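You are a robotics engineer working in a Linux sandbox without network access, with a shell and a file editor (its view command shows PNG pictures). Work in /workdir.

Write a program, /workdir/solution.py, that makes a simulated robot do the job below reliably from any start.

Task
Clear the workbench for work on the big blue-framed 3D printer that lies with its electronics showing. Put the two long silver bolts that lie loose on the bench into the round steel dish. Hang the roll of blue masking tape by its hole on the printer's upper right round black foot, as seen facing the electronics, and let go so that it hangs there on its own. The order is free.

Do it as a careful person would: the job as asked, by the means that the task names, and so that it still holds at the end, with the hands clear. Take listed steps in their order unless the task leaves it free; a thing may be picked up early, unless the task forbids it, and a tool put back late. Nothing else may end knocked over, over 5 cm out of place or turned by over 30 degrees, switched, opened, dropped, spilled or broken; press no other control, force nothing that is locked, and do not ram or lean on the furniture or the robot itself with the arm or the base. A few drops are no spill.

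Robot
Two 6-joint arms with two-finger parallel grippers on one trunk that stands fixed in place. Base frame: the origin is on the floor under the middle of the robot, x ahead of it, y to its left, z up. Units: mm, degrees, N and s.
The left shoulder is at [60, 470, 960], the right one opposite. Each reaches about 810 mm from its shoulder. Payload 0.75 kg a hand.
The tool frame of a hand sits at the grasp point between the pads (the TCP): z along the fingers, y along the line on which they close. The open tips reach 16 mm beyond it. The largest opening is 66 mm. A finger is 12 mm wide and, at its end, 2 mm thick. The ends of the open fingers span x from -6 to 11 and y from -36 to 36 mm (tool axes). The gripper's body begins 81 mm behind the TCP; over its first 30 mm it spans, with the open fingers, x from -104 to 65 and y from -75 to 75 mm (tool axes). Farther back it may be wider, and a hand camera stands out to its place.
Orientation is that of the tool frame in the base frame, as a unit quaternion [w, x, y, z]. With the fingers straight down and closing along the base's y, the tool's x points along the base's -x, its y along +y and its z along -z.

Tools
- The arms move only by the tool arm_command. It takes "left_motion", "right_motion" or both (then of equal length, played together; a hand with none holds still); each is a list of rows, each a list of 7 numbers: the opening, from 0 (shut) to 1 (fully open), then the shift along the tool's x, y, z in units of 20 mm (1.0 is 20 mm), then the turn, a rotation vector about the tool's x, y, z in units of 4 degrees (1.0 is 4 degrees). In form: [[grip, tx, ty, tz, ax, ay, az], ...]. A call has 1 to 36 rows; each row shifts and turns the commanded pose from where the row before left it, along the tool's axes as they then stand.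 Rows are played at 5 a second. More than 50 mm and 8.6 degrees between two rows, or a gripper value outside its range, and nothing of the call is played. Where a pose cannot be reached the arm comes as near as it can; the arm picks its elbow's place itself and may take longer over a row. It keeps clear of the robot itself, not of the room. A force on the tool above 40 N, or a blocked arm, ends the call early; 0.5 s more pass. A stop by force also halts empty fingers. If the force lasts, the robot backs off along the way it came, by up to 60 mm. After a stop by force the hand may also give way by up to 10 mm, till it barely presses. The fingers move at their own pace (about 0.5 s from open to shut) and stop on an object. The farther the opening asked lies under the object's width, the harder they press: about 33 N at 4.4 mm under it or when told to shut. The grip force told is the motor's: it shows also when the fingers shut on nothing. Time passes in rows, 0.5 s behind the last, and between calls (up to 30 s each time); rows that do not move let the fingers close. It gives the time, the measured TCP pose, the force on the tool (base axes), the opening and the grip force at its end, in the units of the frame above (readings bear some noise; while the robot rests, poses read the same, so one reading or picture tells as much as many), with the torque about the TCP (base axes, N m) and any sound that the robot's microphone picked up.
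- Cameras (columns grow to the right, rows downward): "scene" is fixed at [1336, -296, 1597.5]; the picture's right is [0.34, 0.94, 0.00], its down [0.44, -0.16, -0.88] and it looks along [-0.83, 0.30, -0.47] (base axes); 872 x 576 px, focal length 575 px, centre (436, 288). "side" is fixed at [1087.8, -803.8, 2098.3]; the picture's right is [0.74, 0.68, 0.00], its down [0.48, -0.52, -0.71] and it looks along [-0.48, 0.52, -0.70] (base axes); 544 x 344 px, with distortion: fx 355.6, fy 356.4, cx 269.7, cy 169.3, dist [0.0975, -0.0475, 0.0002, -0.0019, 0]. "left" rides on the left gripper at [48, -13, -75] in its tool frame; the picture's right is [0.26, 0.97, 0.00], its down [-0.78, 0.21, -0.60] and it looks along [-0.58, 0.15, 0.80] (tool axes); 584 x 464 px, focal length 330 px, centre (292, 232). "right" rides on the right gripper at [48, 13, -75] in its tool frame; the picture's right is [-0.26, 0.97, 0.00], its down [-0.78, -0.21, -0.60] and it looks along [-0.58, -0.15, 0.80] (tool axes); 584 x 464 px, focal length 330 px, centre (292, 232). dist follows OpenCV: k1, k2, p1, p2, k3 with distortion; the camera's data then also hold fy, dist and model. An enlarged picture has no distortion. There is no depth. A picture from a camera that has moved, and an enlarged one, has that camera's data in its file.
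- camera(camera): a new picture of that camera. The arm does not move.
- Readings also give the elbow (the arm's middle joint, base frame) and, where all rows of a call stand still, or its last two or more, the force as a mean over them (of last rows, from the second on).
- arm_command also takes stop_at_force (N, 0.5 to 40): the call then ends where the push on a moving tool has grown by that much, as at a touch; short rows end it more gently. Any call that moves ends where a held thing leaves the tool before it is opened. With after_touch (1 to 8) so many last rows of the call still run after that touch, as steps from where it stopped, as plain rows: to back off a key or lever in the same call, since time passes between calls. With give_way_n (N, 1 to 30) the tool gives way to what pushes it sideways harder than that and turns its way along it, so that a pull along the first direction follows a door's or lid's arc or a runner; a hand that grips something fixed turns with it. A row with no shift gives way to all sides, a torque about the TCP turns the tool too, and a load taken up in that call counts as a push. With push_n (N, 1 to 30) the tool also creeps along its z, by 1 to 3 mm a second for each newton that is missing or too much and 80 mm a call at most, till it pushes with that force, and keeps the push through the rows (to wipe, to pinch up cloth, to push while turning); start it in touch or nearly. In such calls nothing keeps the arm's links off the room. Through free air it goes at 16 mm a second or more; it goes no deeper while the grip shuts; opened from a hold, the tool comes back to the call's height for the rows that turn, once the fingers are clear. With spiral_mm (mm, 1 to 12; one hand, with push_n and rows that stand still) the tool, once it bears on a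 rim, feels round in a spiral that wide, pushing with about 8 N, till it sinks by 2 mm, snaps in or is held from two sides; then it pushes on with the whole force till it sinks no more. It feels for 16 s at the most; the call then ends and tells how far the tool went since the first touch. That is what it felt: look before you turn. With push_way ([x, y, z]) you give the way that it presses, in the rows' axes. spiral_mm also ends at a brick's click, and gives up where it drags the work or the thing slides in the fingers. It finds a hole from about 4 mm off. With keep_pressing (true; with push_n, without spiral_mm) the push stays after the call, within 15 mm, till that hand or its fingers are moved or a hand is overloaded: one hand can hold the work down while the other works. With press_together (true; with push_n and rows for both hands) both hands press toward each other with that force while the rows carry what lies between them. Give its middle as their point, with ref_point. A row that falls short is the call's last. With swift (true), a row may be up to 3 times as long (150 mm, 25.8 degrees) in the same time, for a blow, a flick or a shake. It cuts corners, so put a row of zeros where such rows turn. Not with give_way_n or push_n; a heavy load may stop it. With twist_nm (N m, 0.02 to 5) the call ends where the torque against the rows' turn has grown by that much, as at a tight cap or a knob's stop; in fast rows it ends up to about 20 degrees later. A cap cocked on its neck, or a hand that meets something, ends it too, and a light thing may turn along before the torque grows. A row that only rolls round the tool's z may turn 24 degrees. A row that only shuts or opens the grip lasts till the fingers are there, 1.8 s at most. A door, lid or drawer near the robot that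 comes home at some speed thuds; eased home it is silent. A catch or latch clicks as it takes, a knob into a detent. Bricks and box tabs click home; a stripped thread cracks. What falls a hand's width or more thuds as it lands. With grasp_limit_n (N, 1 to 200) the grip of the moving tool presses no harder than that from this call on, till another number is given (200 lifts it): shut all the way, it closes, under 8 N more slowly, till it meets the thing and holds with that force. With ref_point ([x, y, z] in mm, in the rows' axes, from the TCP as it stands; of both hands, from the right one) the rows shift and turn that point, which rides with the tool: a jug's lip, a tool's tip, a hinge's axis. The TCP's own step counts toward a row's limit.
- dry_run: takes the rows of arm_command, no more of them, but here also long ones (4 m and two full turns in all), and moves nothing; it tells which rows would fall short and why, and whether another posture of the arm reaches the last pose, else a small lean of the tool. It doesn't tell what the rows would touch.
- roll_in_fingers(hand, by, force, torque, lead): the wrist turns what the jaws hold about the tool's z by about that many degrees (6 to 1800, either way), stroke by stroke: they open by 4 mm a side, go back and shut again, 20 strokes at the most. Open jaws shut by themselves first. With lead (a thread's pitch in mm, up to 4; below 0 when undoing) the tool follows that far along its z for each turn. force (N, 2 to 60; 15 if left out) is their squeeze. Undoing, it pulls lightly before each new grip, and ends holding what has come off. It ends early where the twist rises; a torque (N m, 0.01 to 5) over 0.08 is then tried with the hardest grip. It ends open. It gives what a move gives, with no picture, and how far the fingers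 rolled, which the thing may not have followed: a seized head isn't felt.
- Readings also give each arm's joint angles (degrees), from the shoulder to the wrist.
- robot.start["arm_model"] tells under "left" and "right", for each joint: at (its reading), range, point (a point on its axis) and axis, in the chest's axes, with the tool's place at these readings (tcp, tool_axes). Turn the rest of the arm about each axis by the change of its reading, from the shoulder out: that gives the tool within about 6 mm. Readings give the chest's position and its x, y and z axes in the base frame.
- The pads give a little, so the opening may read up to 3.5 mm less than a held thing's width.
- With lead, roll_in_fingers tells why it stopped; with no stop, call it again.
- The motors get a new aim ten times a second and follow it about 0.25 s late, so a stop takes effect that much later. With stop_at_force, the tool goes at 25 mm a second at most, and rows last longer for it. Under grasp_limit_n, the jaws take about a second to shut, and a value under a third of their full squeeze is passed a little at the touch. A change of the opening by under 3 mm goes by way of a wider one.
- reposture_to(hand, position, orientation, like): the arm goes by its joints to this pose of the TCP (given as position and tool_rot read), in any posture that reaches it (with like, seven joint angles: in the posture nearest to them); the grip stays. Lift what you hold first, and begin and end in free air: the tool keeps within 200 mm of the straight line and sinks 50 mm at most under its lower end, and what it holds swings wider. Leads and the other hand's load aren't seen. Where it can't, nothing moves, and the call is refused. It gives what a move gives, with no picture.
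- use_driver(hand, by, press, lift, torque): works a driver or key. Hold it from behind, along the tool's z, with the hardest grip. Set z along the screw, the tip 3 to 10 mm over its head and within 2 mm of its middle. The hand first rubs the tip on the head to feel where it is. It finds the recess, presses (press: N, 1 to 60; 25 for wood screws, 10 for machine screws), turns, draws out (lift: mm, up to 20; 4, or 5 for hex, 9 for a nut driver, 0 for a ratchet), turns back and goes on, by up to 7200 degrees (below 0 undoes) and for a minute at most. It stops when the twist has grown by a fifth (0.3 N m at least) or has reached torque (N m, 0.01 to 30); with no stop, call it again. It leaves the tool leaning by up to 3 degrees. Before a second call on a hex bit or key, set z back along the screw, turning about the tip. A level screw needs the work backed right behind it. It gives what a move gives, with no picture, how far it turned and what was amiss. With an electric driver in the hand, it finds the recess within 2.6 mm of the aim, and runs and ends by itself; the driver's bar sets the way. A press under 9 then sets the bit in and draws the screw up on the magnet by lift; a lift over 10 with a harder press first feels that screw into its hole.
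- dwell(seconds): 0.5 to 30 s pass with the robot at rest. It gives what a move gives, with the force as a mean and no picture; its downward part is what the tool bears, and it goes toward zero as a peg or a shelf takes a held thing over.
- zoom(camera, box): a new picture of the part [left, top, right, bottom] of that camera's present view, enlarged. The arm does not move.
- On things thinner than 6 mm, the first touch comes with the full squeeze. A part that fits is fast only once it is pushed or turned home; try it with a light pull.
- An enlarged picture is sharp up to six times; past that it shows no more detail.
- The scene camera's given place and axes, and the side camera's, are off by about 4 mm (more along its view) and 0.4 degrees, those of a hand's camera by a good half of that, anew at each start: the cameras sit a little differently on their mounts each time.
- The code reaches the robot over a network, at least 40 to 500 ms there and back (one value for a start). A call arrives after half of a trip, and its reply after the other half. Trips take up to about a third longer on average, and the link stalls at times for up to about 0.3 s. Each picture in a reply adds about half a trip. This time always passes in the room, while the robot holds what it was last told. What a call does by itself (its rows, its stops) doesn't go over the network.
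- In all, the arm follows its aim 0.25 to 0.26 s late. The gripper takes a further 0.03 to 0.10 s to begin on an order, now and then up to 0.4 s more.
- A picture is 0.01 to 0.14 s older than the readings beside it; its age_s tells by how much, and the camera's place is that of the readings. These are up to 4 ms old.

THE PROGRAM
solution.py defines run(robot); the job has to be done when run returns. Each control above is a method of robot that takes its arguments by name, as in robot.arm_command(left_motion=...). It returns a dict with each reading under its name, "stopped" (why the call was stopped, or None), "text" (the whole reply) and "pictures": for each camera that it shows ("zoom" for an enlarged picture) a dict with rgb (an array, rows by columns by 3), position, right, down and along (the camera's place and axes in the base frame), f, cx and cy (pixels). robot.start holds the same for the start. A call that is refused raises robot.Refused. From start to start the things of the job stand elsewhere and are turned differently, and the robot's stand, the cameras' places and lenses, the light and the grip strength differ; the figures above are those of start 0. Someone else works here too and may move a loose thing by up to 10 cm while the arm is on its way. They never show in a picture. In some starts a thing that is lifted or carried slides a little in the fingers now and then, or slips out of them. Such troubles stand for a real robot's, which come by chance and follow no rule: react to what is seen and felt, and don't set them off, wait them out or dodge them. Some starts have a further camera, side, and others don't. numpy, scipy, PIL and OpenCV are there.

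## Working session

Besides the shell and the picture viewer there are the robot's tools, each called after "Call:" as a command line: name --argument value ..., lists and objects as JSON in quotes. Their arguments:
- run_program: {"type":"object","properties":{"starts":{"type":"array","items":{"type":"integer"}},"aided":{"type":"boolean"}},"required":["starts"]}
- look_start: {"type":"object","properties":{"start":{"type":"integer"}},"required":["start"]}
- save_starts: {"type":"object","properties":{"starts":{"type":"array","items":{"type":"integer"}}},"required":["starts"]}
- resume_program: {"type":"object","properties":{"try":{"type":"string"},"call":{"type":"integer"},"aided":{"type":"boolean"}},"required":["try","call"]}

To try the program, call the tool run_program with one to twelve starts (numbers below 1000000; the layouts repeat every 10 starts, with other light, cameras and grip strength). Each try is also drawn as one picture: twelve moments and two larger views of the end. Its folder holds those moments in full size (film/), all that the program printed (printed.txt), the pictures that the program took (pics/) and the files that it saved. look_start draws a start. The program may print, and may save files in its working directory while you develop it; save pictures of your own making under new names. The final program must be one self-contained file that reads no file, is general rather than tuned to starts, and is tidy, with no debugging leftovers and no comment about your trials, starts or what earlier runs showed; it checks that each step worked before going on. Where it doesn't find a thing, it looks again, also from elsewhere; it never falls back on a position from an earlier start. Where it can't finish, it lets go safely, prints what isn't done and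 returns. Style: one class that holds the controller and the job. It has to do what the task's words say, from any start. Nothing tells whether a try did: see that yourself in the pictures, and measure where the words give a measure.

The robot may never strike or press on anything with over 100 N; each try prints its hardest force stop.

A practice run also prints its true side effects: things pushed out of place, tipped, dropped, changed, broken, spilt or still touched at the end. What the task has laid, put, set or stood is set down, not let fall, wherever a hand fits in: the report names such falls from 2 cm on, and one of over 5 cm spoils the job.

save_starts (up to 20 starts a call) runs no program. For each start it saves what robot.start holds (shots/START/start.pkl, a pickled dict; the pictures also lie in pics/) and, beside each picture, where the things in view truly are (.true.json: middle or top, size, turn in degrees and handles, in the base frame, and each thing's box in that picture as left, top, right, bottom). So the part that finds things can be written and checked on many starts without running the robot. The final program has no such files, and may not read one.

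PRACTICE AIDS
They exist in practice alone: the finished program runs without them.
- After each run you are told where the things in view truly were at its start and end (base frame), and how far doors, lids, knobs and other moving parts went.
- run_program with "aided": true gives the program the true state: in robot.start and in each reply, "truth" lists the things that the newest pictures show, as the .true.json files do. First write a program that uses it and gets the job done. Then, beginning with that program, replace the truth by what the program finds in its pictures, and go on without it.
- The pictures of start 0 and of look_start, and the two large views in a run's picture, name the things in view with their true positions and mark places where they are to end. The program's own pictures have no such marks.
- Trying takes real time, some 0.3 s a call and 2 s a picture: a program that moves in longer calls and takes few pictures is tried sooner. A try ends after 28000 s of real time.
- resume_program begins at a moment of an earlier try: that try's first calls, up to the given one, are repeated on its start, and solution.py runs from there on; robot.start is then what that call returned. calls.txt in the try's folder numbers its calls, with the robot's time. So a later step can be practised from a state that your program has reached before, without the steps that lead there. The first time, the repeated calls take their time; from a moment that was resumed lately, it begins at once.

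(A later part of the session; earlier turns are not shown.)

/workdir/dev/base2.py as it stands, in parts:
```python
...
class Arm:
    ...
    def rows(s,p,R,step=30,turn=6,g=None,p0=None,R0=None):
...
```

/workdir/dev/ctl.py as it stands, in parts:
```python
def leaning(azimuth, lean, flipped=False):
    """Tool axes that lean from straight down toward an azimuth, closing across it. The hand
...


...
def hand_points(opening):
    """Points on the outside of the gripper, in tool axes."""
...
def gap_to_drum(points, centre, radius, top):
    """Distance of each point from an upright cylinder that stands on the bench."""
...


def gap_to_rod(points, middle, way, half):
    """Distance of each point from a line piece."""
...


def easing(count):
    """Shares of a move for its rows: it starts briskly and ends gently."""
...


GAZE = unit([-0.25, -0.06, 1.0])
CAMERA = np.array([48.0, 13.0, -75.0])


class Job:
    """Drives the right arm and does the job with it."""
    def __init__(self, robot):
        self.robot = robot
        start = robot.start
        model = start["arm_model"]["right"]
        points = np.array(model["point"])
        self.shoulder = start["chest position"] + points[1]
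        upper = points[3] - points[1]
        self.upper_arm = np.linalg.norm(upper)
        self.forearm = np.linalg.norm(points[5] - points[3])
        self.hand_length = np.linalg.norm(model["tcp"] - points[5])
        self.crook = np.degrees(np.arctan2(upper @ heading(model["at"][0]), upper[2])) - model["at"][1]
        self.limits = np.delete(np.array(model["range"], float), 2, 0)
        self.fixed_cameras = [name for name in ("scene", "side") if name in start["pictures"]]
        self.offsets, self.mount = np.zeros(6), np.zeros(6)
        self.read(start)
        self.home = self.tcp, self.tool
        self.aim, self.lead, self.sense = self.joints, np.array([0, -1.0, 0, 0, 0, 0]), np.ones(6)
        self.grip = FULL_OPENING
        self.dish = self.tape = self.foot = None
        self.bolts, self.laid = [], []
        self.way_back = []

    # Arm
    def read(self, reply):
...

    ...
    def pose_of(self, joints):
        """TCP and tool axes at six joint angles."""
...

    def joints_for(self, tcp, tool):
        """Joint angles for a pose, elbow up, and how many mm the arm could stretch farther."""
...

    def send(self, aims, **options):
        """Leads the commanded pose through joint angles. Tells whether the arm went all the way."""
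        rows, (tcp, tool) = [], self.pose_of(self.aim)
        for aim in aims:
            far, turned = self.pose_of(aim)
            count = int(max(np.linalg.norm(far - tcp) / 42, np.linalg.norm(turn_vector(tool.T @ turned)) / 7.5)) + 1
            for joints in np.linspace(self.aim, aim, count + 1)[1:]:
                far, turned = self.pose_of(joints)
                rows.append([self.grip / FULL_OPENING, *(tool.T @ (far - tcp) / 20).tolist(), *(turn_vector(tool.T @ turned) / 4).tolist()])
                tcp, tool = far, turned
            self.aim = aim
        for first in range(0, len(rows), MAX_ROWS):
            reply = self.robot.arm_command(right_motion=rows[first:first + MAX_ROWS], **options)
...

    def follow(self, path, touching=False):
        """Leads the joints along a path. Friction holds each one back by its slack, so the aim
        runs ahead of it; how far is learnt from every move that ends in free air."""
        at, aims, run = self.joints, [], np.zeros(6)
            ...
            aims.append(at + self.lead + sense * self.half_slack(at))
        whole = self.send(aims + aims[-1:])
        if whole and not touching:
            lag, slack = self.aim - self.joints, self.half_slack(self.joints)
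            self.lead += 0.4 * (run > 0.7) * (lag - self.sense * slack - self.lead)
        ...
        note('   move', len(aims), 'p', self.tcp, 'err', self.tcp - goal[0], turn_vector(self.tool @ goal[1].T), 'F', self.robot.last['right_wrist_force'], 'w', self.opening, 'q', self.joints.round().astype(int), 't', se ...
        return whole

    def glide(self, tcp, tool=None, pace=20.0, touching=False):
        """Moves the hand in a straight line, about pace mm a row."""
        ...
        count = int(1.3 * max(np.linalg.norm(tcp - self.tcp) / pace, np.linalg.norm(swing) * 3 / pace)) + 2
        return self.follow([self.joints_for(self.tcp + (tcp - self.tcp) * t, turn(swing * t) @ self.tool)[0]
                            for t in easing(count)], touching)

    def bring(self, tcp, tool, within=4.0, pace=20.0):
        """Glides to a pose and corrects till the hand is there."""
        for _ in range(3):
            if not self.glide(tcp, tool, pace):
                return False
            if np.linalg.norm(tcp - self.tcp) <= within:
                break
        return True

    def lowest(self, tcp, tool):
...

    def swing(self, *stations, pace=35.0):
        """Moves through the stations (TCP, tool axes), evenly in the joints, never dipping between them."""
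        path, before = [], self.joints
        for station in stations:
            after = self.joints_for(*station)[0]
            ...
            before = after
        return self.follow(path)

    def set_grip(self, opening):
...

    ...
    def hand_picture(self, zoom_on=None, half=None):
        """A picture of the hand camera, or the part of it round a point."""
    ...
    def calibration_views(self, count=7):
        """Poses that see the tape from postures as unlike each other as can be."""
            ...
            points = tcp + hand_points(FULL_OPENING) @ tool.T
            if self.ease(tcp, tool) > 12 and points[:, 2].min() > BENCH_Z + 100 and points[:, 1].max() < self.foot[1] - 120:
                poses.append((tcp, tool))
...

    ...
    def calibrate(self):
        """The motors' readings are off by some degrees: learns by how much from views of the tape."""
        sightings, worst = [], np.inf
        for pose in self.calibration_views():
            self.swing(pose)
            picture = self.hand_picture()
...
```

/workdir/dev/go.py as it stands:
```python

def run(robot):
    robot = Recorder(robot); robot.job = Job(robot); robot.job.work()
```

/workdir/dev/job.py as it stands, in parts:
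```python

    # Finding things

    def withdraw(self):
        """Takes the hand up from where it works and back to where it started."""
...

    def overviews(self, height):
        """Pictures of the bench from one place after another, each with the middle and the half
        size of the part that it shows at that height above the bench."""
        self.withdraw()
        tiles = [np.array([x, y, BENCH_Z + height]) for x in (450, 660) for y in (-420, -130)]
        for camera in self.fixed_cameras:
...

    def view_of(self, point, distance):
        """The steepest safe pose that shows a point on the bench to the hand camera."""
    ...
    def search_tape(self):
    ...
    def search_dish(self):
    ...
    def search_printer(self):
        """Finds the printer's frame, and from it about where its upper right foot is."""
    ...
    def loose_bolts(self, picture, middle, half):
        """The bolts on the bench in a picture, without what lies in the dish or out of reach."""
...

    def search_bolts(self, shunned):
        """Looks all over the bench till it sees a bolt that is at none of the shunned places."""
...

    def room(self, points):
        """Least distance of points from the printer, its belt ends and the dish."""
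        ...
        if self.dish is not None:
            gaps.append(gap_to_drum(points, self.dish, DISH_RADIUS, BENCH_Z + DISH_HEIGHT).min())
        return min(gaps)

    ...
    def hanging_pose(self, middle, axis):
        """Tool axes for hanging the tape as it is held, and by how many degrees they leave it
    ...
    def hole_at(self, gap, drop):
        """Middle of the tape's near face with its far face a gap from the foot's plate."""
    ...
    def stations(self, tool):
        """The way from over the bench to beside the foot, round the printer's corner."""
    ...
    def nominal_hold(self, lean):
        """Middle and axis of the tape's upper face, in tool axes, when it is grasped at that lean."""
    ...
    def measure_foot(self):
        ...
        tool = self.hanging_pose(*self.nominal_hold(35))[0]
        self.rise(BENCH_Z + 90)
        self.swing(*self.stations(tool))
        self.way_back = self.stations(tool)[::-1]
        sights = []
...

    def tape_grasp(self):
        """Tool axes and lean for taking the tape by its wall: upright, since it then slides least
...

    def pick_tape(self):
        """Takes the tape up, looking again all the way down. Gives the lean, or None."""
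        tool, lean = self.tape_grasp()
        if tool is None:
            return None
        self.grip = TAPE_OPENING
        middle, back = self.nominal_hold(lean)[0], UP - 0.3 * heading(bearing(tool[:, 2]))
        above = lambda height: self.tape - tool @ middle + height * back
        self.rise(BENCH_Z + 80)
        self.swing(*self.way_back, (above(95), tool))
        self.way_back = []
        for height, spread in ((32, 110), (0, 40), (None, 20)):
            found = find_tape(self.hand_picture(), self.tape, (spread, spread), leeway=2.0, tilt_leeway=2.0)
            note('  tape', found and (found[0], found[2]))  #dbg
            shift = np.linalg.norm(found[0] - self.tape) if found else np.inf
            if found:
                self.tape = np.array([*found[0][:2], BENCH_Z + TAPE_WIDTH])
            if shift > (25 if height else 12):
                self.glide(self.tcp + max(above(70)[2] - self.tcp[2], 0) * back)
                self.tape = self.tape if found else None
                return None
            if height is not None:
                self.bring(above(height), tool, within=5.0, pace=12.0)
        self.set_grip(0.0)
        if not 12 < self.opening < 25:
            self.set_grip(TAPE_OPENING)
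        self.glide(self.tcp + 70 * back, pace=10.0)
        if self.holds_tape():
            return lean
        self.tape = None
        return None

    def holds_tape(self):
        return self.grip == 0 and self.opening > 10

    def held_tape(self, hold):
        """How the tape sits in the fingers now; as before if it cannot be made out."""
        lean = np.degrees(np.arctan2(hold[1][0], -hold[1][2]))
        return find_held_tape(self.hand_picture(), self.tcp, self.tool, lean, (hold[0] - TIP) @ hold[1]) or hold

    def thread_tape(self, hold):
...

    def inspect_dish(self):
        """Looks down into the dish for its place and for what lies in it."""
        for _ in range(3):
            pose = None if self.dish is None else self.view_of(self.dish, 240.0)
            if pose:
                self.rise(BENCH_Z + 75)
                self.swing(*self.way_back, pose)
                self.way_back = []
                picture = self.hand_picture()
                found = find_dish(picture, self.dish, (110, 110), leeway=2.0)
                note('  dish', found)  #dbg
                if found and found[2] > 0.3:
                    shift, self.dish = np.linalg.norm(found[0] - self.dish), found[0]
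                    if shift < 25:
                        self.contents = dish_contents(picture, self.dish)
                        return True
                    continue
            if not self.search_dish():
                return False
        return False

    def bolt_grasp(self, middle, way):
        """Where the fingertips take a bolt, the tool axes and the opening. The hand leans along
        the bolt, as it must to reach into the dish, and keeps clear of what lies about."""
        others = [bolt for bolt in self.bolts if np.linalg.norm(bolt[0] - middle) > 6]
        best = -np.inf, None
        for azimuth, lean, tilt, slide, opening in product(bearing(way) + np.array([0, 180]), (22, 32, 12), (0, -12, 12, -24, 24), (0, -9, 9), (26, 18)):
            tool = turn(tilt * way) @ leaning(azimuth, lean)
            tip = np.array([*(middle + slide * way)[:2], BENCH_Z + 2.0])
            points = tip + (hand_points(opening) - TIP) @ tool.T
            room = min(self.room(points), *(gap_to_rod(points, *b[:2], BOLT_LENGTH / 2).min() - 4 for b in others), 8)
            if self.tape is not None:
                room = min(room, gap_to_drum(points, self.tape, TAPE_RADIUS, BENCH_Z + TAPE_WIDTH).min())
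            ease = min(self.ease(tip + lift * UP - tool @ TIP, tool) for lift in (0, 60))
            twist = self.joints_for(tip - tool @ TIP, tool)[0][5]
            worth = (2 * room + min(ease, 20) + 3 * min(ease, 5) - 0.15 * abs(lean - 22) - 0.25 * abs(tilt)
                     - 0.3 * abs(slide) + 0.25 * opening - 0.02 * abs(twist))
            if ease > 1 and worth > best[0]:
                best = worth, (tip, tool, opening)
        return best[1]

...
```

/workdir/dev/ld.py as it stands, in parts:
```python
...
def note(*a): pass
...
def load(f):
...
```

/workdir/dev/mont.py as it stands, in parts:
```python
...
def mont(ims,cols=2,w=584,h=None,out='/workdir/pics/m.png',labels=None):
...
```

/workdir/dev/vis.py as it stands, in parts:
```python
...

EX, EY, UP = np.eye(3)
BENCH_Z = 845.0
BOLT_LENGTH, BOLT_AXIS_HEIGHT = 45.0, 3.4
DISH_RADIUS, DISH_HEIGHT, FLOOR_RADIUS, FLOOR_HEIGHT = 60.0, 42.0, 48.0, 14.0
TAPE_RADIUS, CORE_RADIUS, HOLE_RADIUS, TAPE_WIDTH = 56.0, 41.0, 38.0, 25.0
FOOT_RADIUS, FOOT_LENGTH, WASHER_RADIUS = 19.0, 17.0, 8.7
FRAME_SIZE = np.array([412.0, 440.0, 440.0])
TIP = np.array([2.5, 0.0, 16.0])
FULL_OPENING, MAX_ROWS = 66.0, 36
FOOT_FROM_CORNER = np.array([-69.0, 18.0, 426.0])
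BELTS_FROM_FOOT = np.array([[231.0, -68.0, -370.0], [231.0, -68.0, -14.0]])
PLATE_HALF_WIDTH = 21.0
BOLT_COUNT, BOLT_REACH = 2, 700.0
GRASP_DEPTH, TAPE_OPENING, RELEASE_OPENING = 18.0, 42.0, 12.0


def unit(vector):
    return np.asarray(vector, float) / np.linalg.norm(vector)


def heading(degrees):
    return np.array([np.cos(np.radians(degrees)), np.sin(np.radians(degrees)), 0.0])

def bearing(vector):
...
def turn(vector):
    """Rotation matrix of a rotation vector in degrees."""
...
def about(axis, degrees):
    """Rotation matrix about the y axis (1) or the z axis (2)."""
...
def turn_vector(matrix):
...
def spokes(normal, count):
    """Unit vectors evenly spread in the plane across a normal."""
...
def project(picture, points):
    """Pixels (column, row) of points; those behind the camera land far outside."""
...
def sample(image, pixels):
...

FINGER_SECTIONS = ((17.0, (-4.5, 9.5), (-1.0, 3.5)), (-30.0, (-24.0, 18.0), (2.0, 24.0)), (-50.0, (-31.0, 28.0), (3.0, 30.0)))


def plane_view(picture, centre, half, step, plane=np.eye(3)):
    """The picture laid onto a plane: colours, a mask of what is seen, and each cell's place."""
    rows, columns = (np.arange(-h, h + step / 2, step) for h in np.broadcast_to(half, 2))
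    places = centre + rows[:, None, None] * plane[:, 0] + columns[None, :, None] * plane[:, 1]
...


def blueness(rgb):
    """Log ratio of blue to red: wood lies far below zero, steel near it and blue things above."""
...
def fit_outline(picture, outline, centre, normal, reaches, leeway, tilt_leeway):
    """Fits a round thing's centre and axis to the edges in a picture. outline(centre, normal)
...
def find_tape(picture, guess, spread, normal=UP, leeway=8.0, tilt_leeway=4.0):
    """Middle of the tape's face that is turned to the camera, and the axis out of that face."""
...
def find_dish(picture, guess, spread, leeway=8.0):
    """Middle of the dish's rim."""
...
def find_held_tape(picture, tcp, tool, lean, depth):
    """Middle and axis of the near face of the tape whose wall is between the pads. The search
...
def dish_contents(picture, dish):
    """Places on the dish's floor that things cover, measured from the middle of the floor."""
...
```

View /workdir/runs/010_start11/film.png

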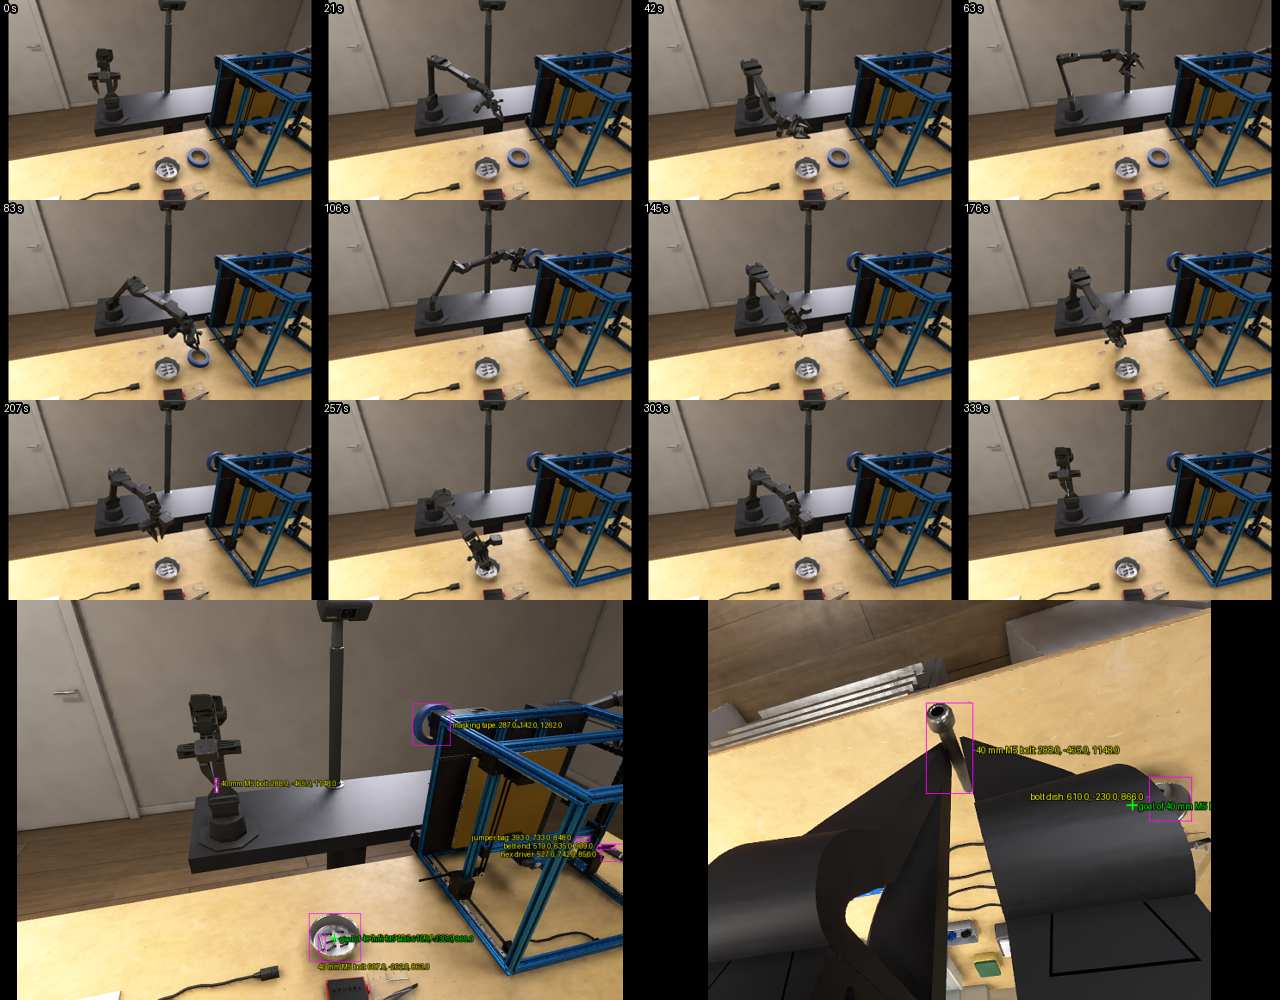

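```bash
cd /workdir/dev; cat mont.py; cat > t20.py <<'E'
from ld import *
import sys
run=sys.argv[1]; ims=[]
for n in sys.argv[2:]:
    c,d=load(glob.glob(f'/workdir/runs/{run}/{int(n):03d}_*.pkl')[0]); im=c['rgb'].copy()
    edge=cv2.Canny((c['clear']*255).astype(np.uint8),50,100)>0; im[edge]=(255,0,255)
    cv2.putText(im,n,(5,20),0,0.7,(255,255,0),2)
    ims.append(im)
mont(ims,'/workdir/dev/m.png',3 if len(ims)>4 else 2)
E
python3 t20.py 010_start11 68 77 79 93 84 86 118 120 91
```

```text
import sys,cv2,numpy as np
def mont(ims,cols=2,w=584,h=None,out='/workdir/pics/m.png',labels=None):
    r=[]
    h=h or int(max(w*i.shape[0]/i.shape[1] for i in ims))
    for k,i in enumerate(ims):
        s=min(w/i.shape[1],h/i.shape[0]); j=cv2.resize(i,None,fx=s,fy=s,interpolation=cv2.INTER_AREA if s<1 else cv2.INTER_CUBIC)[:h,:w]
        c=np.zeros((h,w,3),np.uint8); c[:j.shape[0],:j.shape[1]]=j
        if labels: cv2.putText(c,str(labels[k]),(3,14),0,0.45,(0,255,0),1)
        r.append(c)
    while len(r)%cols: r.append(np.zeros((h,w,3),np.uint8))
    cv2.imwrite(out,np.vstack([np.hstack(r[i:i+cols]) for i in range(0,len(r),cols)]))
if __name__=='__main__':
    cols=int(sys.argv[1]); w=int(sys.argv[2]); fs=sys.argv[3:]
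    mont([cv2.imread(f) for f in fs],cols,w,labels=['/'.join(f.split('/')[-3:]).replace('/pics','') for f in fs])Traceback (most recent call last):
  File "/workdir/dev/t20.py", line 9, in <module>
    mont(ims,'/workdir/dev/m.png',3 if len(ims)>4 else 2)
    ~~~~^^^^^^^^^^^^^^^^^^^^^^^^^^^^^^^^^^^^^^^^^^^^^^^^^
  File "/workdir/dev/mont.py", line 10, in mont
    while len(r)%cols: r.append(np.zeros((h,w,3),np.uint8))
          ~~~~~~^~~~~
TypeError: unsupported operand type(s) for %: 'int' and 'str'
```

```bash
cd /workdir/dev; sed -i "s|^mont(ims.*|mont([i[...,::-1] for i in ims],3 if len(ims)>4 else 2,int(os.environ.get('W',440)))|" t20.py; python3 t20.py 010_start11 68 77 79 93 84 86 118 120 91
```

```text
(no output)
```

View /workdir/pics/m.png

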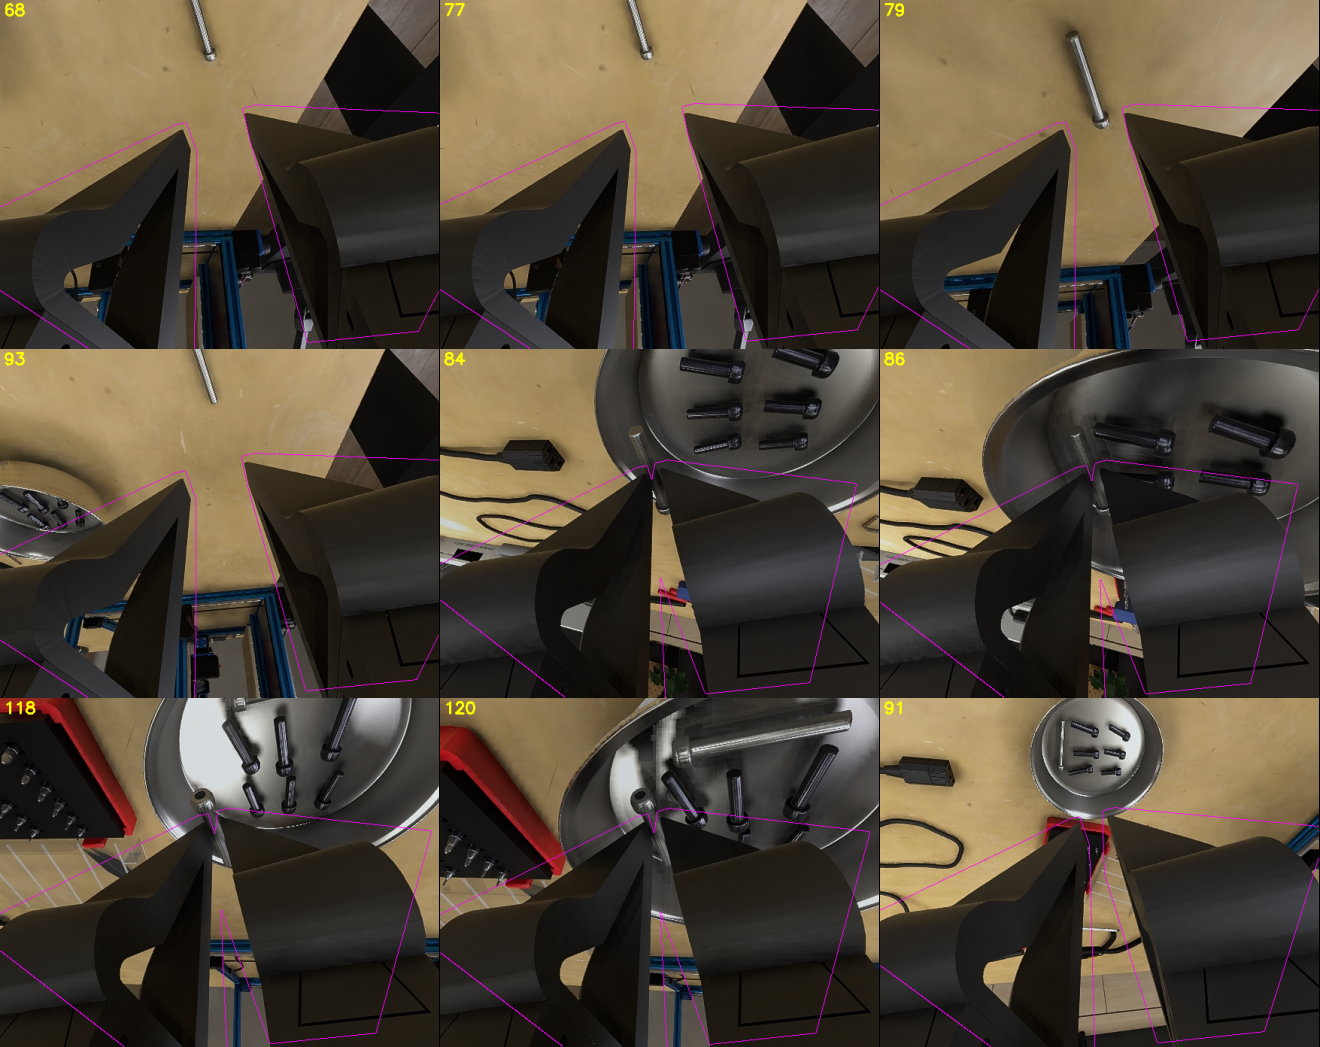

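```bash
cd /workdir/dev; cat vis.py ctl.py job.py > main.py; python3 - <<'E'
import re
s=open('main.py').read()
def rep(a,b,n=1):
    global s
    assert s.count(a)>=1,a
    s=s.replace(a,b) if n==0 else s.replace(a,b,n)
def cut(a,b,new):
    global s
    i=s.index(a); j=s.index(b,i) if b else len(s)
    s=s[:i]+new+s[j:]

# constants
cut('EX, EY, UP = np.eye(3)','def unit(','''EX, EY, UP = np.eye(3)

# The bench and the things, in mm
BENCH_Z = 845.0
BOLT_COUNT, BOLT_LENGTH, BOLT_AXIS_HEIGHT, BOLT_REACH = 2, 45.0, 3.4, 700.0
DISH_RADIUS, DISH_HEIGHT, FLOOR_RADIUS, FLOOR_HEIGHT = 60.0, 42.0, 48.0, 14.0
TAPE_RADIUS, CORE_RADIUS, HOLE_RADIUS, TAPE_WIDTH = 56.0, 41.0, 38.0, 25.0
FOOT_LENGTH, WASHER_RADIUS, PLATE_HALF_WIDTH = 17.0, 8.7, 21.0
FRAME_SIZE = np.array([412.0, 440.0, 440.0])
FOOT_FROM_CORNER = np.array([-69.0, 18.0, 426.0])
BELTS_FROM_FOOT = np.array([[231.0, -68.0, -370.0], [231.0, -68.0, -14.0]])

# The hand, in tool axes
TIP = np.array([2.5, 0.0, 16.0])
CAMERA = np.array([48.0, 13.0, -75.0])
GAZE = np.array([-0.25, -0.06, 1.0])
FINGER_SECTIONS = ((17.0, (-4.5, 9.5), (-1.0, 3.5)), (-30.0, (-24.0, 18.0), (2.0, 24.0)), (-50.0, (-31.0, 28.0), (3.0, 30.0)))
FULL_OPENING, TAPE_OPENING, RELEASE_OPENING, GRASP_DEPTH = 66.0, 42.0, 11.0, 18.0
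MAX_ROWS = 36


''')
rep('''

FINGER_SECTIONS = ((17.0, (-4.5, 9.5), (-1.0, 3.5)), (-30.0, (-24.0, 18.0), (2.0, 24.0)), (-50.0, (-31.0, 28.0), (3.0, 30.0)))


def plane_view''','''

def plane_view''')
rep('''GAZE = unit([-0.25, -0.06, 1.0])
CAMERA = np.array([48.0, 13.0, -75.0])


''','')
rep('''        self.bolts, self.laid = [], []
        self.way_back = []
''','''        self.bolts, self.tried, self.laid, self.contents = [], [], [], []
        self.hold = self.source = None
        self.way_back = []
''')
cut('    def send(self','    def follow(','''    def send(self, aims):
        """Leads the commanded pose through joint angles. Gives why the arm was stopped, or None."""
        rows, (tcp, tool) = [], self.pose_of(self.aim)
        for aim in aims:
            far, turned = self.pose_of(aim)
            count = int(max(np.linalg.norm(far - tcp) / 42, np.linalg.norm(turn_vector(tool.T @ turned)) / 7.5)) + 1
            for joints in np.linspace(self.aim, aim, count + 1)[1:]:
                far, turned = self.pose_of(joints)
                rows.append([self.grip / FULL_OPENING, *(tool.T @ (far - tcp) / 20).tolist(), *(turn_vector(tool.T @ turned) / 4).tolist()])
                tcp, tool = far, turned
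            self.aim = aim
        for first in range(0, len(rows), MAX_ROWS):
            reply = self.robot.arm_command(right_motion=rows[first:first + MAX_ROWS])
            self.read(reply)
            if reply["stopped"]:
                note('   STOP', reply['stopped'], reply['right_wrist_force'])  #dbg
                self.aim = self.joints - self.offsets
                return reply["stopped"]
        return None

''')
rep('''        runs ahead of it; how far is learnt from every move that ends in free air."""''','''        runs ahead of it; how far is learnt from every move that ends in free air. A stop in what
        should be free air interrupts the step."""''')
rep('''        whole = self.send(aims + aims[-1:])
        if whole and not touching:
''','''        stopped = self.send(aims + aims[-1:])
        if stopped and not touching:
            raise InterruptedError(stopped)
        if not touching:
''')
rep('''#dbg
        return whole
''','''#dbg
''')
rep('''        return self.follow([self.joints_for(self.tcp + (tcp - self.tcp) * t, turn(swing * t) @ self.tool)[0]
                            for t in easing(count)], touching)''','''        self.follow([self.joints_for(self.tcp + (tcp - self.tcp) * t, turn(swing * t) @ self.tool)[0] for t in easing(count)], touching)''')
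rep('''            if not self.glide(tcp, tool, pace):
                return False
            if np.linalg.norm(tcp - self.tcp) <= within:
                break
        return True
''','''            self.glide(tcp, tool, pace)
            if np.linalg.norm(tcp - self.tcp) <= within:
                break
''')
rep('''        """Moves through the stations (TCP, tool axes), evenly in the joints, never dipping between them."""
        path, before = [], self.joints
''','''        """Moves through the stations (TCP, tool axes), evenly in the joints, never dipping between them."""
        path, before = [], self.joints
''')
rep('''        return self.follow(path)
''','''        self.follow(path)
''')
cut('    # Finding things','    def overviews','''    # Getting about

    def rise(self, height):
        """Lifts the hand, drawing it in a little, till all of it is above a height over the bench."""
        lift = BENCH_Z + height - self.lowest(self.tcp, self.tool)
        if lift > 5:
            self.glide(self.tcp + lift * (UP - 0.3 * heading(bearing(self.tcp - self.shoulder))))

    def travel(self, *stations, pace=35.0):
        """Leaves the bench or the printer's foot by the safe way and goes on through the stations."""
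        self.rise(60)
        self.way_back = [station for station in self.way_back if station[0][1] < self.tcp[1] + 20]
        self.swing(*self.way_back, *stations, pace=pace)
        self.way_back = []

    def holds(self):
        return self.grip == 0 and self.opening > 2

    def put_back(self):
        """Sets what the hand holds down level where it was taken from."""
        (place, tool, opening), (middle, axis) = self.source, self.hold
        tool = turn(np.degrees(np.cross(tool @ axis, UP))) @ tool
        self.travel((place + 60 * UP - tool @ middle, tool), pace=24.0)
        self.glide(place - 2 * UP - tool @ middle, tool, 8.0, touching=True)
        self.set_grip(opening)

    # Finding things

''')
rep('''        self.withdraw()
        tiles =''','''        self.travel(self.home)
        tiles =''')
cut('    def search_bolts','    def room(','''    def search_bolt(self):
        """Looks all over the bench for a loose bolt; of several, it gives the one tried least."""
        tries = lambda bolt: sum(np.linalg.norm(bolt[0] - place) < 15 for place in self.tried)
        for views in self.overviews(BOLT_AXIS_HEIGHT):
            self.bolts = sorted((bolt for view in views for bolt in self.loose_bolts(*view)), key=lambda bolt: (tries(bolt) // 2, -bolt[2]))
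            note('  search bolts', self.bolts)  #dbg
            if self.bolts and tries(self.bolts[0]) < 4:
                self.tried.append(self.bolts[0][0])
                return self.bolts[0][:2]
        return None

''')
rep('''        self.rise(BENCH_Z + 90)
        self.swing(*self.stations(tool))
''','''        self.travel(*self.stations(tool))
''')
cut('    def pick_tape','    # Bolts','''    def pick_tape(self):
        """Takes the tape up, looking again all the way down. Tells whether the hand holds it."""
        tool, lean = self.tape_grasp()
        if tool is None:
            return False
        self.grip, self.hold = TAPE_OPENING, self.nominal_hold(lean)
        back = UP - 0.3 * heading(bearing(tool[:, 2]))
        above = lambda height: self.tape - tool @ self.hold[0] + height * back
        self.travel((above(95), tool))
        for height, spread in ((32, 110), (0, 40), (None, 20)):
            found = find_tape(self.hand_picture(), self.tape, (spread, spread), leeway=2.0, tilt_leeway=2.0)
            note('  tape', found and (found[0], found[2]))  #dbg
            shift = np.linalg.norm(found[0] - self.tape) if found else np.inf
            self.tape = np.array([*found[0][:2], BENCH_Z + TAPE_WIDTH]) if found else None
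            if shift > (25 if height else 12):
                return False
            if height is not None:
                self.bring(above(height), tool, within=5.0, pace=12.0)
        self.source, self.tape = (self.tape, self.tool, TAPE_OPENING), None
        self.set_grip(0.0)
        if not 12 < self.opening < 25:
            self.set_grip(TAPE_OPENING)
        self.glide(self.tcp + 70 * back, pace=10.0)
        return self.holds()

    def measure_hold(self):
        """Looks how the tape sits in the fingers now, since it creeps in them."""
        middle, axis = self.hold
        lean = np.degrees(np.arctan2(axis[0], -axis[2]))
        self.hold = find_held_tape(self.hand_picture(), self.tcp, self.tool, lean, (middle - TIP) @ axis) or self.hold

    def thread_tape(self):
        """Carries the held tape to the foot and seats it there. Tells whether it sits."""
        pose = lambda gap, drop: (self.hole_at(gap, drop) - tool @ self.hold[0], tool)
        self.measure_hold()
        tool, askew = self.hanging_pose(*self.hold)
        way = self.stations(tool)
        self.way_back = way[::-1]
        self.swing(*way, (pose(50, 6)[0] - 15 * EY, tool), pace=24.0)
        for _ in range(3):
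            self.measure_hold()
            tool, askew = self.hanging_pose(*self.hold)
            touch = PLATE_HALF_WIDTH * np.tan(np.radians(askew))
            note('  askew', askew, self.ease(*pose(0, 19)))  #dbg
            self.way_back = [pose(45, 8), *way[::-1]]
            self.bring(*pose(touch + 24, 9), within=5.0, pace=10.0)
            self.measure_hold()
            self.glide(*pose(touch + 7, 11), pace=6.0)
            self.measure_hold()
            self.glide(*pose(touch - 3, 17), pace=4.0, touching=True)
            self.glide(*pose(touch - 3, 22), pace=4.0, touching=True)
            self.measure_hold()
            off = self.tcp + self.tool @ self.hold[0] - self.hole_at(touch, 19)
            note('  off', off)  #dbg
            if not self.holds() or (off[0] > -5 and abs(off[1]) < 9 and off[2] < 6):
                self.way_back = way[::-1]
                return self.holds()
            self.glide(*pose(45, 8), pace=8.0)
        return False

    def tape_hangs(self):
        """Tells whether the hand camera sees the tape hang from the foot, stepping back if it must."""
        for step in ([-50, -12, 0], [-30, -25, -10]):
            self.glide(self.tcp + step, pace=8.0)
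            self.robot.dwell(seconds=2.0)
            found = find_tape(self.hand_picture(), self.hole_at(2, 19), (20, 20), -EX, 6.0, 10.0)
            note('  hung', found and (found[0] - self.hole_at(0, 19), found[1] * 57.3, found[2]))  #dbg
            if found and found[2] > 0.3 and np.linalg.norm(found[0] - self.hole_at(2, 19)) < 14:
                return True
        return False

    def hang_tape(self):
        """One go at hanging the tape. Tells whether it hangs on its own."""
        if not ((self.tape is not None or self.search_tape()) and self.pick_tape() and self.thread_tape()):
            return False
        self.set_grip(32.0)
        self.set_grip(52.0)
        return self.tape_hangs()

''')
cut('    # Bolts',None,'''    # Bolts

    def inspect_dish(self):
        """Looks down into the dish for its place and for what lies in it."""
        for _ in range(3):
            pose = None if self.dish is None else self.view_of(self.dish, 270.0)
            if pose:
                self.travel(pose)
                found = find_dish(self.hand_picture(), self.dish, (110, 110), leeway=2.0)
                note('  dish', found)  #dbg
                if found:
                    shift, self.dish = np.linalg.norm(found[0] - self.dish), found[0]
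                    if shift < 25:
                        picture = self.hand_picture(self.dish - 15 * UP, np.array([62, 62, 15]))
                        self.contents = dish_contents(picture, self.dish)
                        return True
                    continue
            if not self.search_dish():
                return False
        return False

    def bolt_grasp(self, middle, way):
        """Where the fingertips take a bolt, the tool axes and the opening. The hand leans along
        the bolt, as it must to reach into the dish, and keeps clear of what lies about."""
        others = [bolt for bolt in self.bolts if np.linalg.norm(bolt[0] - middle) > 6]
        ahead, floor = bearing(self.dish - self.shoulder), self.dish + (FLOOR_HEIGHT - DISH_HEIGHT) * UP
        needed = next((lean for lean in (16, 22, 28) if self.ease(floor - leaning(ahead, lean) @ TIP, leaning(ahead, lean)) > 30), 34)
        best = -np.inf, None
        for azimuth, lean, tilt, slide, opening in product(bearing(way) + np.array([0, 180]), (10, 16, 22, 28, 34),
                                                           (0, -12, 12, -24, 24), (0, -9, 9), (26, 18)):
            tool = turn(tilt * way) @ leaning(azimuth, lean)
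            tip = np.array([*(middle + slide * way)[:2], BENCH_Z + 2.0])
            points = tip + (hand_points(opening) - TIP) @ tool.T
            room = min(self.room(points), *(gap_to_rod(points, *b[:2], BOLT_LENGTH / 2).min() - 4 for b in others), 8)
            ease = min(self.ease(tip + lift * UP - tool @ TIP, tool) for lift in (0, 60))
            twist = self.joints_for(tip - tool @ TIP, tool)[0][5]
            worth = (2 * room + 0.5 * min(ease, 28) + 3 * min(ease, 8) - 0.3 * abs(lean - needed) - 0.25 * abs(tilt)
                     - 0.3 * abs(slide) + 0.25 * opening - 0.02 * abs(twist))
            if ease > 1 and worth > best[0]:
                best = worth, (tip, tool, opening)
                dbg = azimuth, lean, tilt, slide, opening, room, ease, needed  #dbg
        note('  grasp', *dbg) if best[1] else None  #dbg
        return best[1]

    def pick_bolt(self, middle, way):
        """Takes a bolt up, looking again on the way down. Tells whether the hand holds it."""
        for _ in range(6):
            grasp = self.bolt_grasp(middle, way)
            if grasp is None:
                return False
            tip, tool, self.grip = grasp
            lined_up = (np.linalg.norm(np.cross(tip - self.tcp - self.tool @ TIP, tool[:, 2])) < 25
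                        and np.linalg.norm(turn_vector(tool @ self.tool.T)) < 25)
            if lined_up:
                self.bring(tip + 22 * UP - tool @ TIP, tool, pace=15.0)
            else:
                self.travel((tip - tool @ (TIP + 90 * UP), tool))
            self.bolts = self.loose_bolts(self.hand_picture(), middle, (120, 120))
            note('  bolts', self.bolts)  #dbg
            if not self.bolts:
                return False
            found = min(self.bolts, key=lambda bolt: np.linalg.norm(bolt[0] - middle))
            steady = np.linalg.norm(found[0] - middle) < 8 and abs(found[1] @ way) > 0.96
            tip, middle, way = tip + found[0] - middle, *found[:2]
            if steady and lined_up:
                break
        else:
            return False
        for depth in (4, 8):
            if (self.tcp + self.tool @ TIP)[2] > BENCH_Z + 4:
                self.glide(tip - depth * UP - tool @ TIP, tool, 6.0, touching=True)
        self.set_grip(0.0)
        self.source = middle, self.tool, grasp[2]
        self.hold = self.tool.T @ (middle - self.tcp) * [1, 0, 1], self.tool.T @ UP
        if not 2 < self.opening < 10:
            self.set_grip(grasp[2])
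        self.glide(self.tcp + 64 * UP, pace=12.0)
        return self.holds()

    def bolt_place(self):
        """Tool axes and the bolt's middle, from the middle of the dish's floor, for laying the
        held bolt where neither it nor the fingers touch the wall or what lies there already."""
        floor = np.array([*self.dish[:2], BENCH_Z + FLOOR_HEIGHT + BOLT_AXIS_HEIGHT])
        rim = DISH_HEIGHT - FLOOR_HEIGHT - BOLT_AXIS_HEIGHT
        rod = np.linspace(-1, 1, 16)[:, None] * BOLT_LENGTH / 2
        things = cKDTree(np.vstack([-99 * UP, *self.contents, *(middle + rod * way + 2 * side * np.cross(UP, way)
                                                                for middle, way in self.laid for side in (-1, 1))]))
        lean = np.degrees(np.arctan2(-self.hold[1][0], -self.hold[1][2]))
        hand = hand_points(RELEASE_OPENING) - self.hold[0]
        crowding = lambda *gaps: 10 * np.exp(-np.array(gaps) / 3).sum()

        def bolt_crowding(middle, way):
            bolt, pads = middle + rod * way, middle + np.outer([-1, 1], np.cross(UP, way)) * (RELEASE_OPENING / 2 + 2)
            return crowding(FLOOR_RADIUS - 2 - np.linalg.norm(bolt, axis=1).max(), things.query(bolt)[0].min() - 3, things.query(pads)[0].min() + 2)

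        best = np.inf, None
        for azimuth, side in product(range(0, 360, 10), (-1, 1)):
            way = heading(azimuth)
            middles = [side * radius * np.cross(UP, way) + slide * way for radius in range(0, 38, 3) for slide in (0, -4, 4, -8, 8)]
            middle = min(middles, key=lambda place: bolt_crowding(place, way))
            for tilt, pitch in product(range(-10, 31, 10), (0, -8, 8)):
                tool = turn(side * tilt * way) @ leaning(azimuth, lean + pitch)
                points = middle + hand @ tool.T
                wall = FLOOR_RADIUS + (DISH_RADIUS - 3 - FLOOR_RADIUS) * np.clip(points[:, 2] / rim, 0, 1)
                inside = np.maximum(wall - np.linalg.norm(points[:, :2], axis=1), points[:, 2] - rim).min()
                pose = floor + middle - tool @ self.hold[0], tool
                ease, twist = self.ease(*pose), self.joints_for(*pose)[0][5]
                cost = (bolt_crowding(middle, way) + crowding(inside, (ease - 8) / 2) + 0.03 * abs(tilt)
                        + 0.2 * abs(pitch) + 0.01 * abs(twist))
                if ease > 3 and cost < best[0]:
                    best = cost, (tool, middle, way)
                    dbg = dict(az=azimuth, mid=middle[:2], tilt=tilt, pitch=pitch, lean=lean, ease=ease, inside=inside, bolt=things.query(middle + rod * way)[0].min() - 3, pads=things.query(points[:6])[0].min(), end=FLOOR_RADIUS - np.linalg.norm(middle + rod * way, axis=1).max())  #dbg
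        note('  place', best[0], dbg)  #dbg
        return best[1]

    def lay_bolt(self):
        """Lays the held bolt on the dish's floor, once it has seen the dish still in its place."""
        for _ in range(3):
            place = self.bolt_place()
            if place is None:
                return
            tool, middle, way = place
            above = lambda height: (np.array([*self.dish[:2], BENCH_Z + FLOOR_HEIGHT + BOLT_AXIS_HEIGHT + height])
                                    + middle - tool @ self.hold[0])
            self.travel((above(46), tool), pace=28.0)
            found = find_dish(self.hand_picture(), self.dish, (15, 15), leeway=2.0)
            note('  dish', found)  #dbg
            if found and np.linalg.norm((found[0] - self.dish)[:2]) < 10:
                break
            if not self.inspect_dish():
                return
        else:
            return
        if np.linalg.norm((above(0) - self.tcp)[:2]) > 4:
            self.glide(above(40), tool, 10.0)
        for height in (2, -2):
            if self.tcp[2] > above(6)[2]:
                self.glide(above(height), tool, 8.0, touching=True)
        if self.holds():
            self.laid.append((middle, way))
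        self.set_grip(RELEASE_OPENING)
        self.glide(self.tcp + 55 * unit(UP - tool[:, 2]), pace=10.0)

    def stow_bolt(self):
        """One go at putting a loose bolt into the dish. Tells whether all of them lie there."""
        if not self.inspect_dish():
            return False
        if len(self.laid) >= BOLT_COUNT:
            return True
        bolt = self.search_bolt()
        if bolt and self.pick_bolt(*bolt):
            self.lay_bolt()
        return False

    # The job

    def attempt(self, step, tries):
        """Repeats a step till it tells that it worked; what a failed go leaves in the hand is put back."""
        for _ in range(tries):
            try:
                if self.holds():
                    self.put_back()
                if step():
                    return True
            except (InterruptedError, self.robot.Refused) as trouble:
                print("Interrupted:", trouble)
        return False

    def prepare(self):
        """Finds the printer, the dish and the tape, and calibrates the arm."""
        if self.foot is None:
            self.search_printer()
        if self.dish is None:
            self.search_dish()
        return self.search_tape() and self.calibrate()

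    def park(self):
        """Takes the open hand back to where it started."""
        self.rise(60)
        self.grip = FULL_OPENING
        self.travel(self.home)
        return True

    def work(self):
        self.attempt(self.prepare, 4)
        hung = self.foot is not None and self.attempt(self.measure_foot, 3) and self.attempt(self.hang_tape, 8)
        stowed = self.attempt(self.stow_bolt, 10)
        if not self.attempt(self.park, 3):
            self.set_grip(max(self.grip, TAPE_OPENING))
            print("Not done: the arm could not go back to its place.")
        if not hung:
            print("Not done: the tape is not seen to hang on the printer's upper right foot.")
        if not stowed:
            print(f"Not done: only {len(self.laid)} of {BOLT_COUNT} bolts are seen in the dish.")
        if hung and stowed:
            print("Done: both bolts lie in the dish and the tape hangs on the foot.")
''')
rep('''            gaps.append(gap_to_drum(points, self.dish, DISH_RADIUS, BENCH_Z + DISH_HEIGHT).min())
''','''            gaps.append(gap_to_drum(points, self.dish, DISH_RADIUS, BENCH_Z + DISH_HEIGHT).min())
''')
rep('''        for pose in self.calibration_views():
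            self.swing(pose)''','''        for pose in self.calibration_views():
            self.travel(pose)''')
rep('''and points[:, 1].max() < self.foot[1] - 120:''','''and self.room(points) > 60:''')
open('main.py','w').write(s)
E
cat > build.sh <<'E'
#!/bin/bash
cd /workdir/dev; cat main.py rec.py go.py > ../solution.py; python3 -m py_compile ../solution.py
E
cat > t21.py <<'E'
from ld import *
import ld
for n in (84,86,118,120,126,132,138,91,61):
    c,d=load(glob.glob(f'/workdir/runs/010_start11/{n:03d}_*.pkl')[0])
    import inspect
    g=np.array([616,-235.6,887])
    src=inspect.getsource if 0 else None
    out=spokes(UP,120); px=project(c,g+60*out); vis=(sample(c['clear'],px)>0.99).sum()
    rgb=cv2.GaussianBlur(c['rgb'],(0,0),0.7); image=blueness(rgb)/0.8
    r=fit_outline(c,lambda m,a:[(image,m+60*spokes(a,120),-spokes(a,120),0.12)],g+[2,2,0],UP,(8.,4.,2.5),2.,1.)
    print(n,'visible',vis,r[0],round(r[2]*120),find_dish(c,g,(15,15),2.0))
E
python3 t21.py
```

```text
84 visible 24 [ 616.4 -235.6  884.8] 22 None
86 visible 29 [ 617.4 -236.7  885.3] 16 (array([ 616.6, -236.3,  888.4]), np.float32(0.5498936), 0.20833333333333334)
118 visible 24 [ 616.9 -234.6  886.6] 24 (array([ 616.9, -234.1,  885.7]), np.float32(0.9465707), 0.21666666666666667)
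120 visible 23 [ 615.8 -235.5  886.9] 19 None
126 visible 27 [ 616.5 -234.7  886.5] 25 None
132 visible 24 [ 616.6 -234.7  886.7] 25 None
138 visible 26 [ 616.5 -234.9  887.1] 24 None
91 visible 91 [ 616.4 -235.7  887.3] 80 (array([ 616.3, -235.7,  887.3]), np.float32(1.0), 0.6666666666666666)
61 visible 100 [ 616.2 -235.5  887.1] 87 (array([ 616.3, -235.5,  887. ]), np.float32(0.9973573), 0.725)
```

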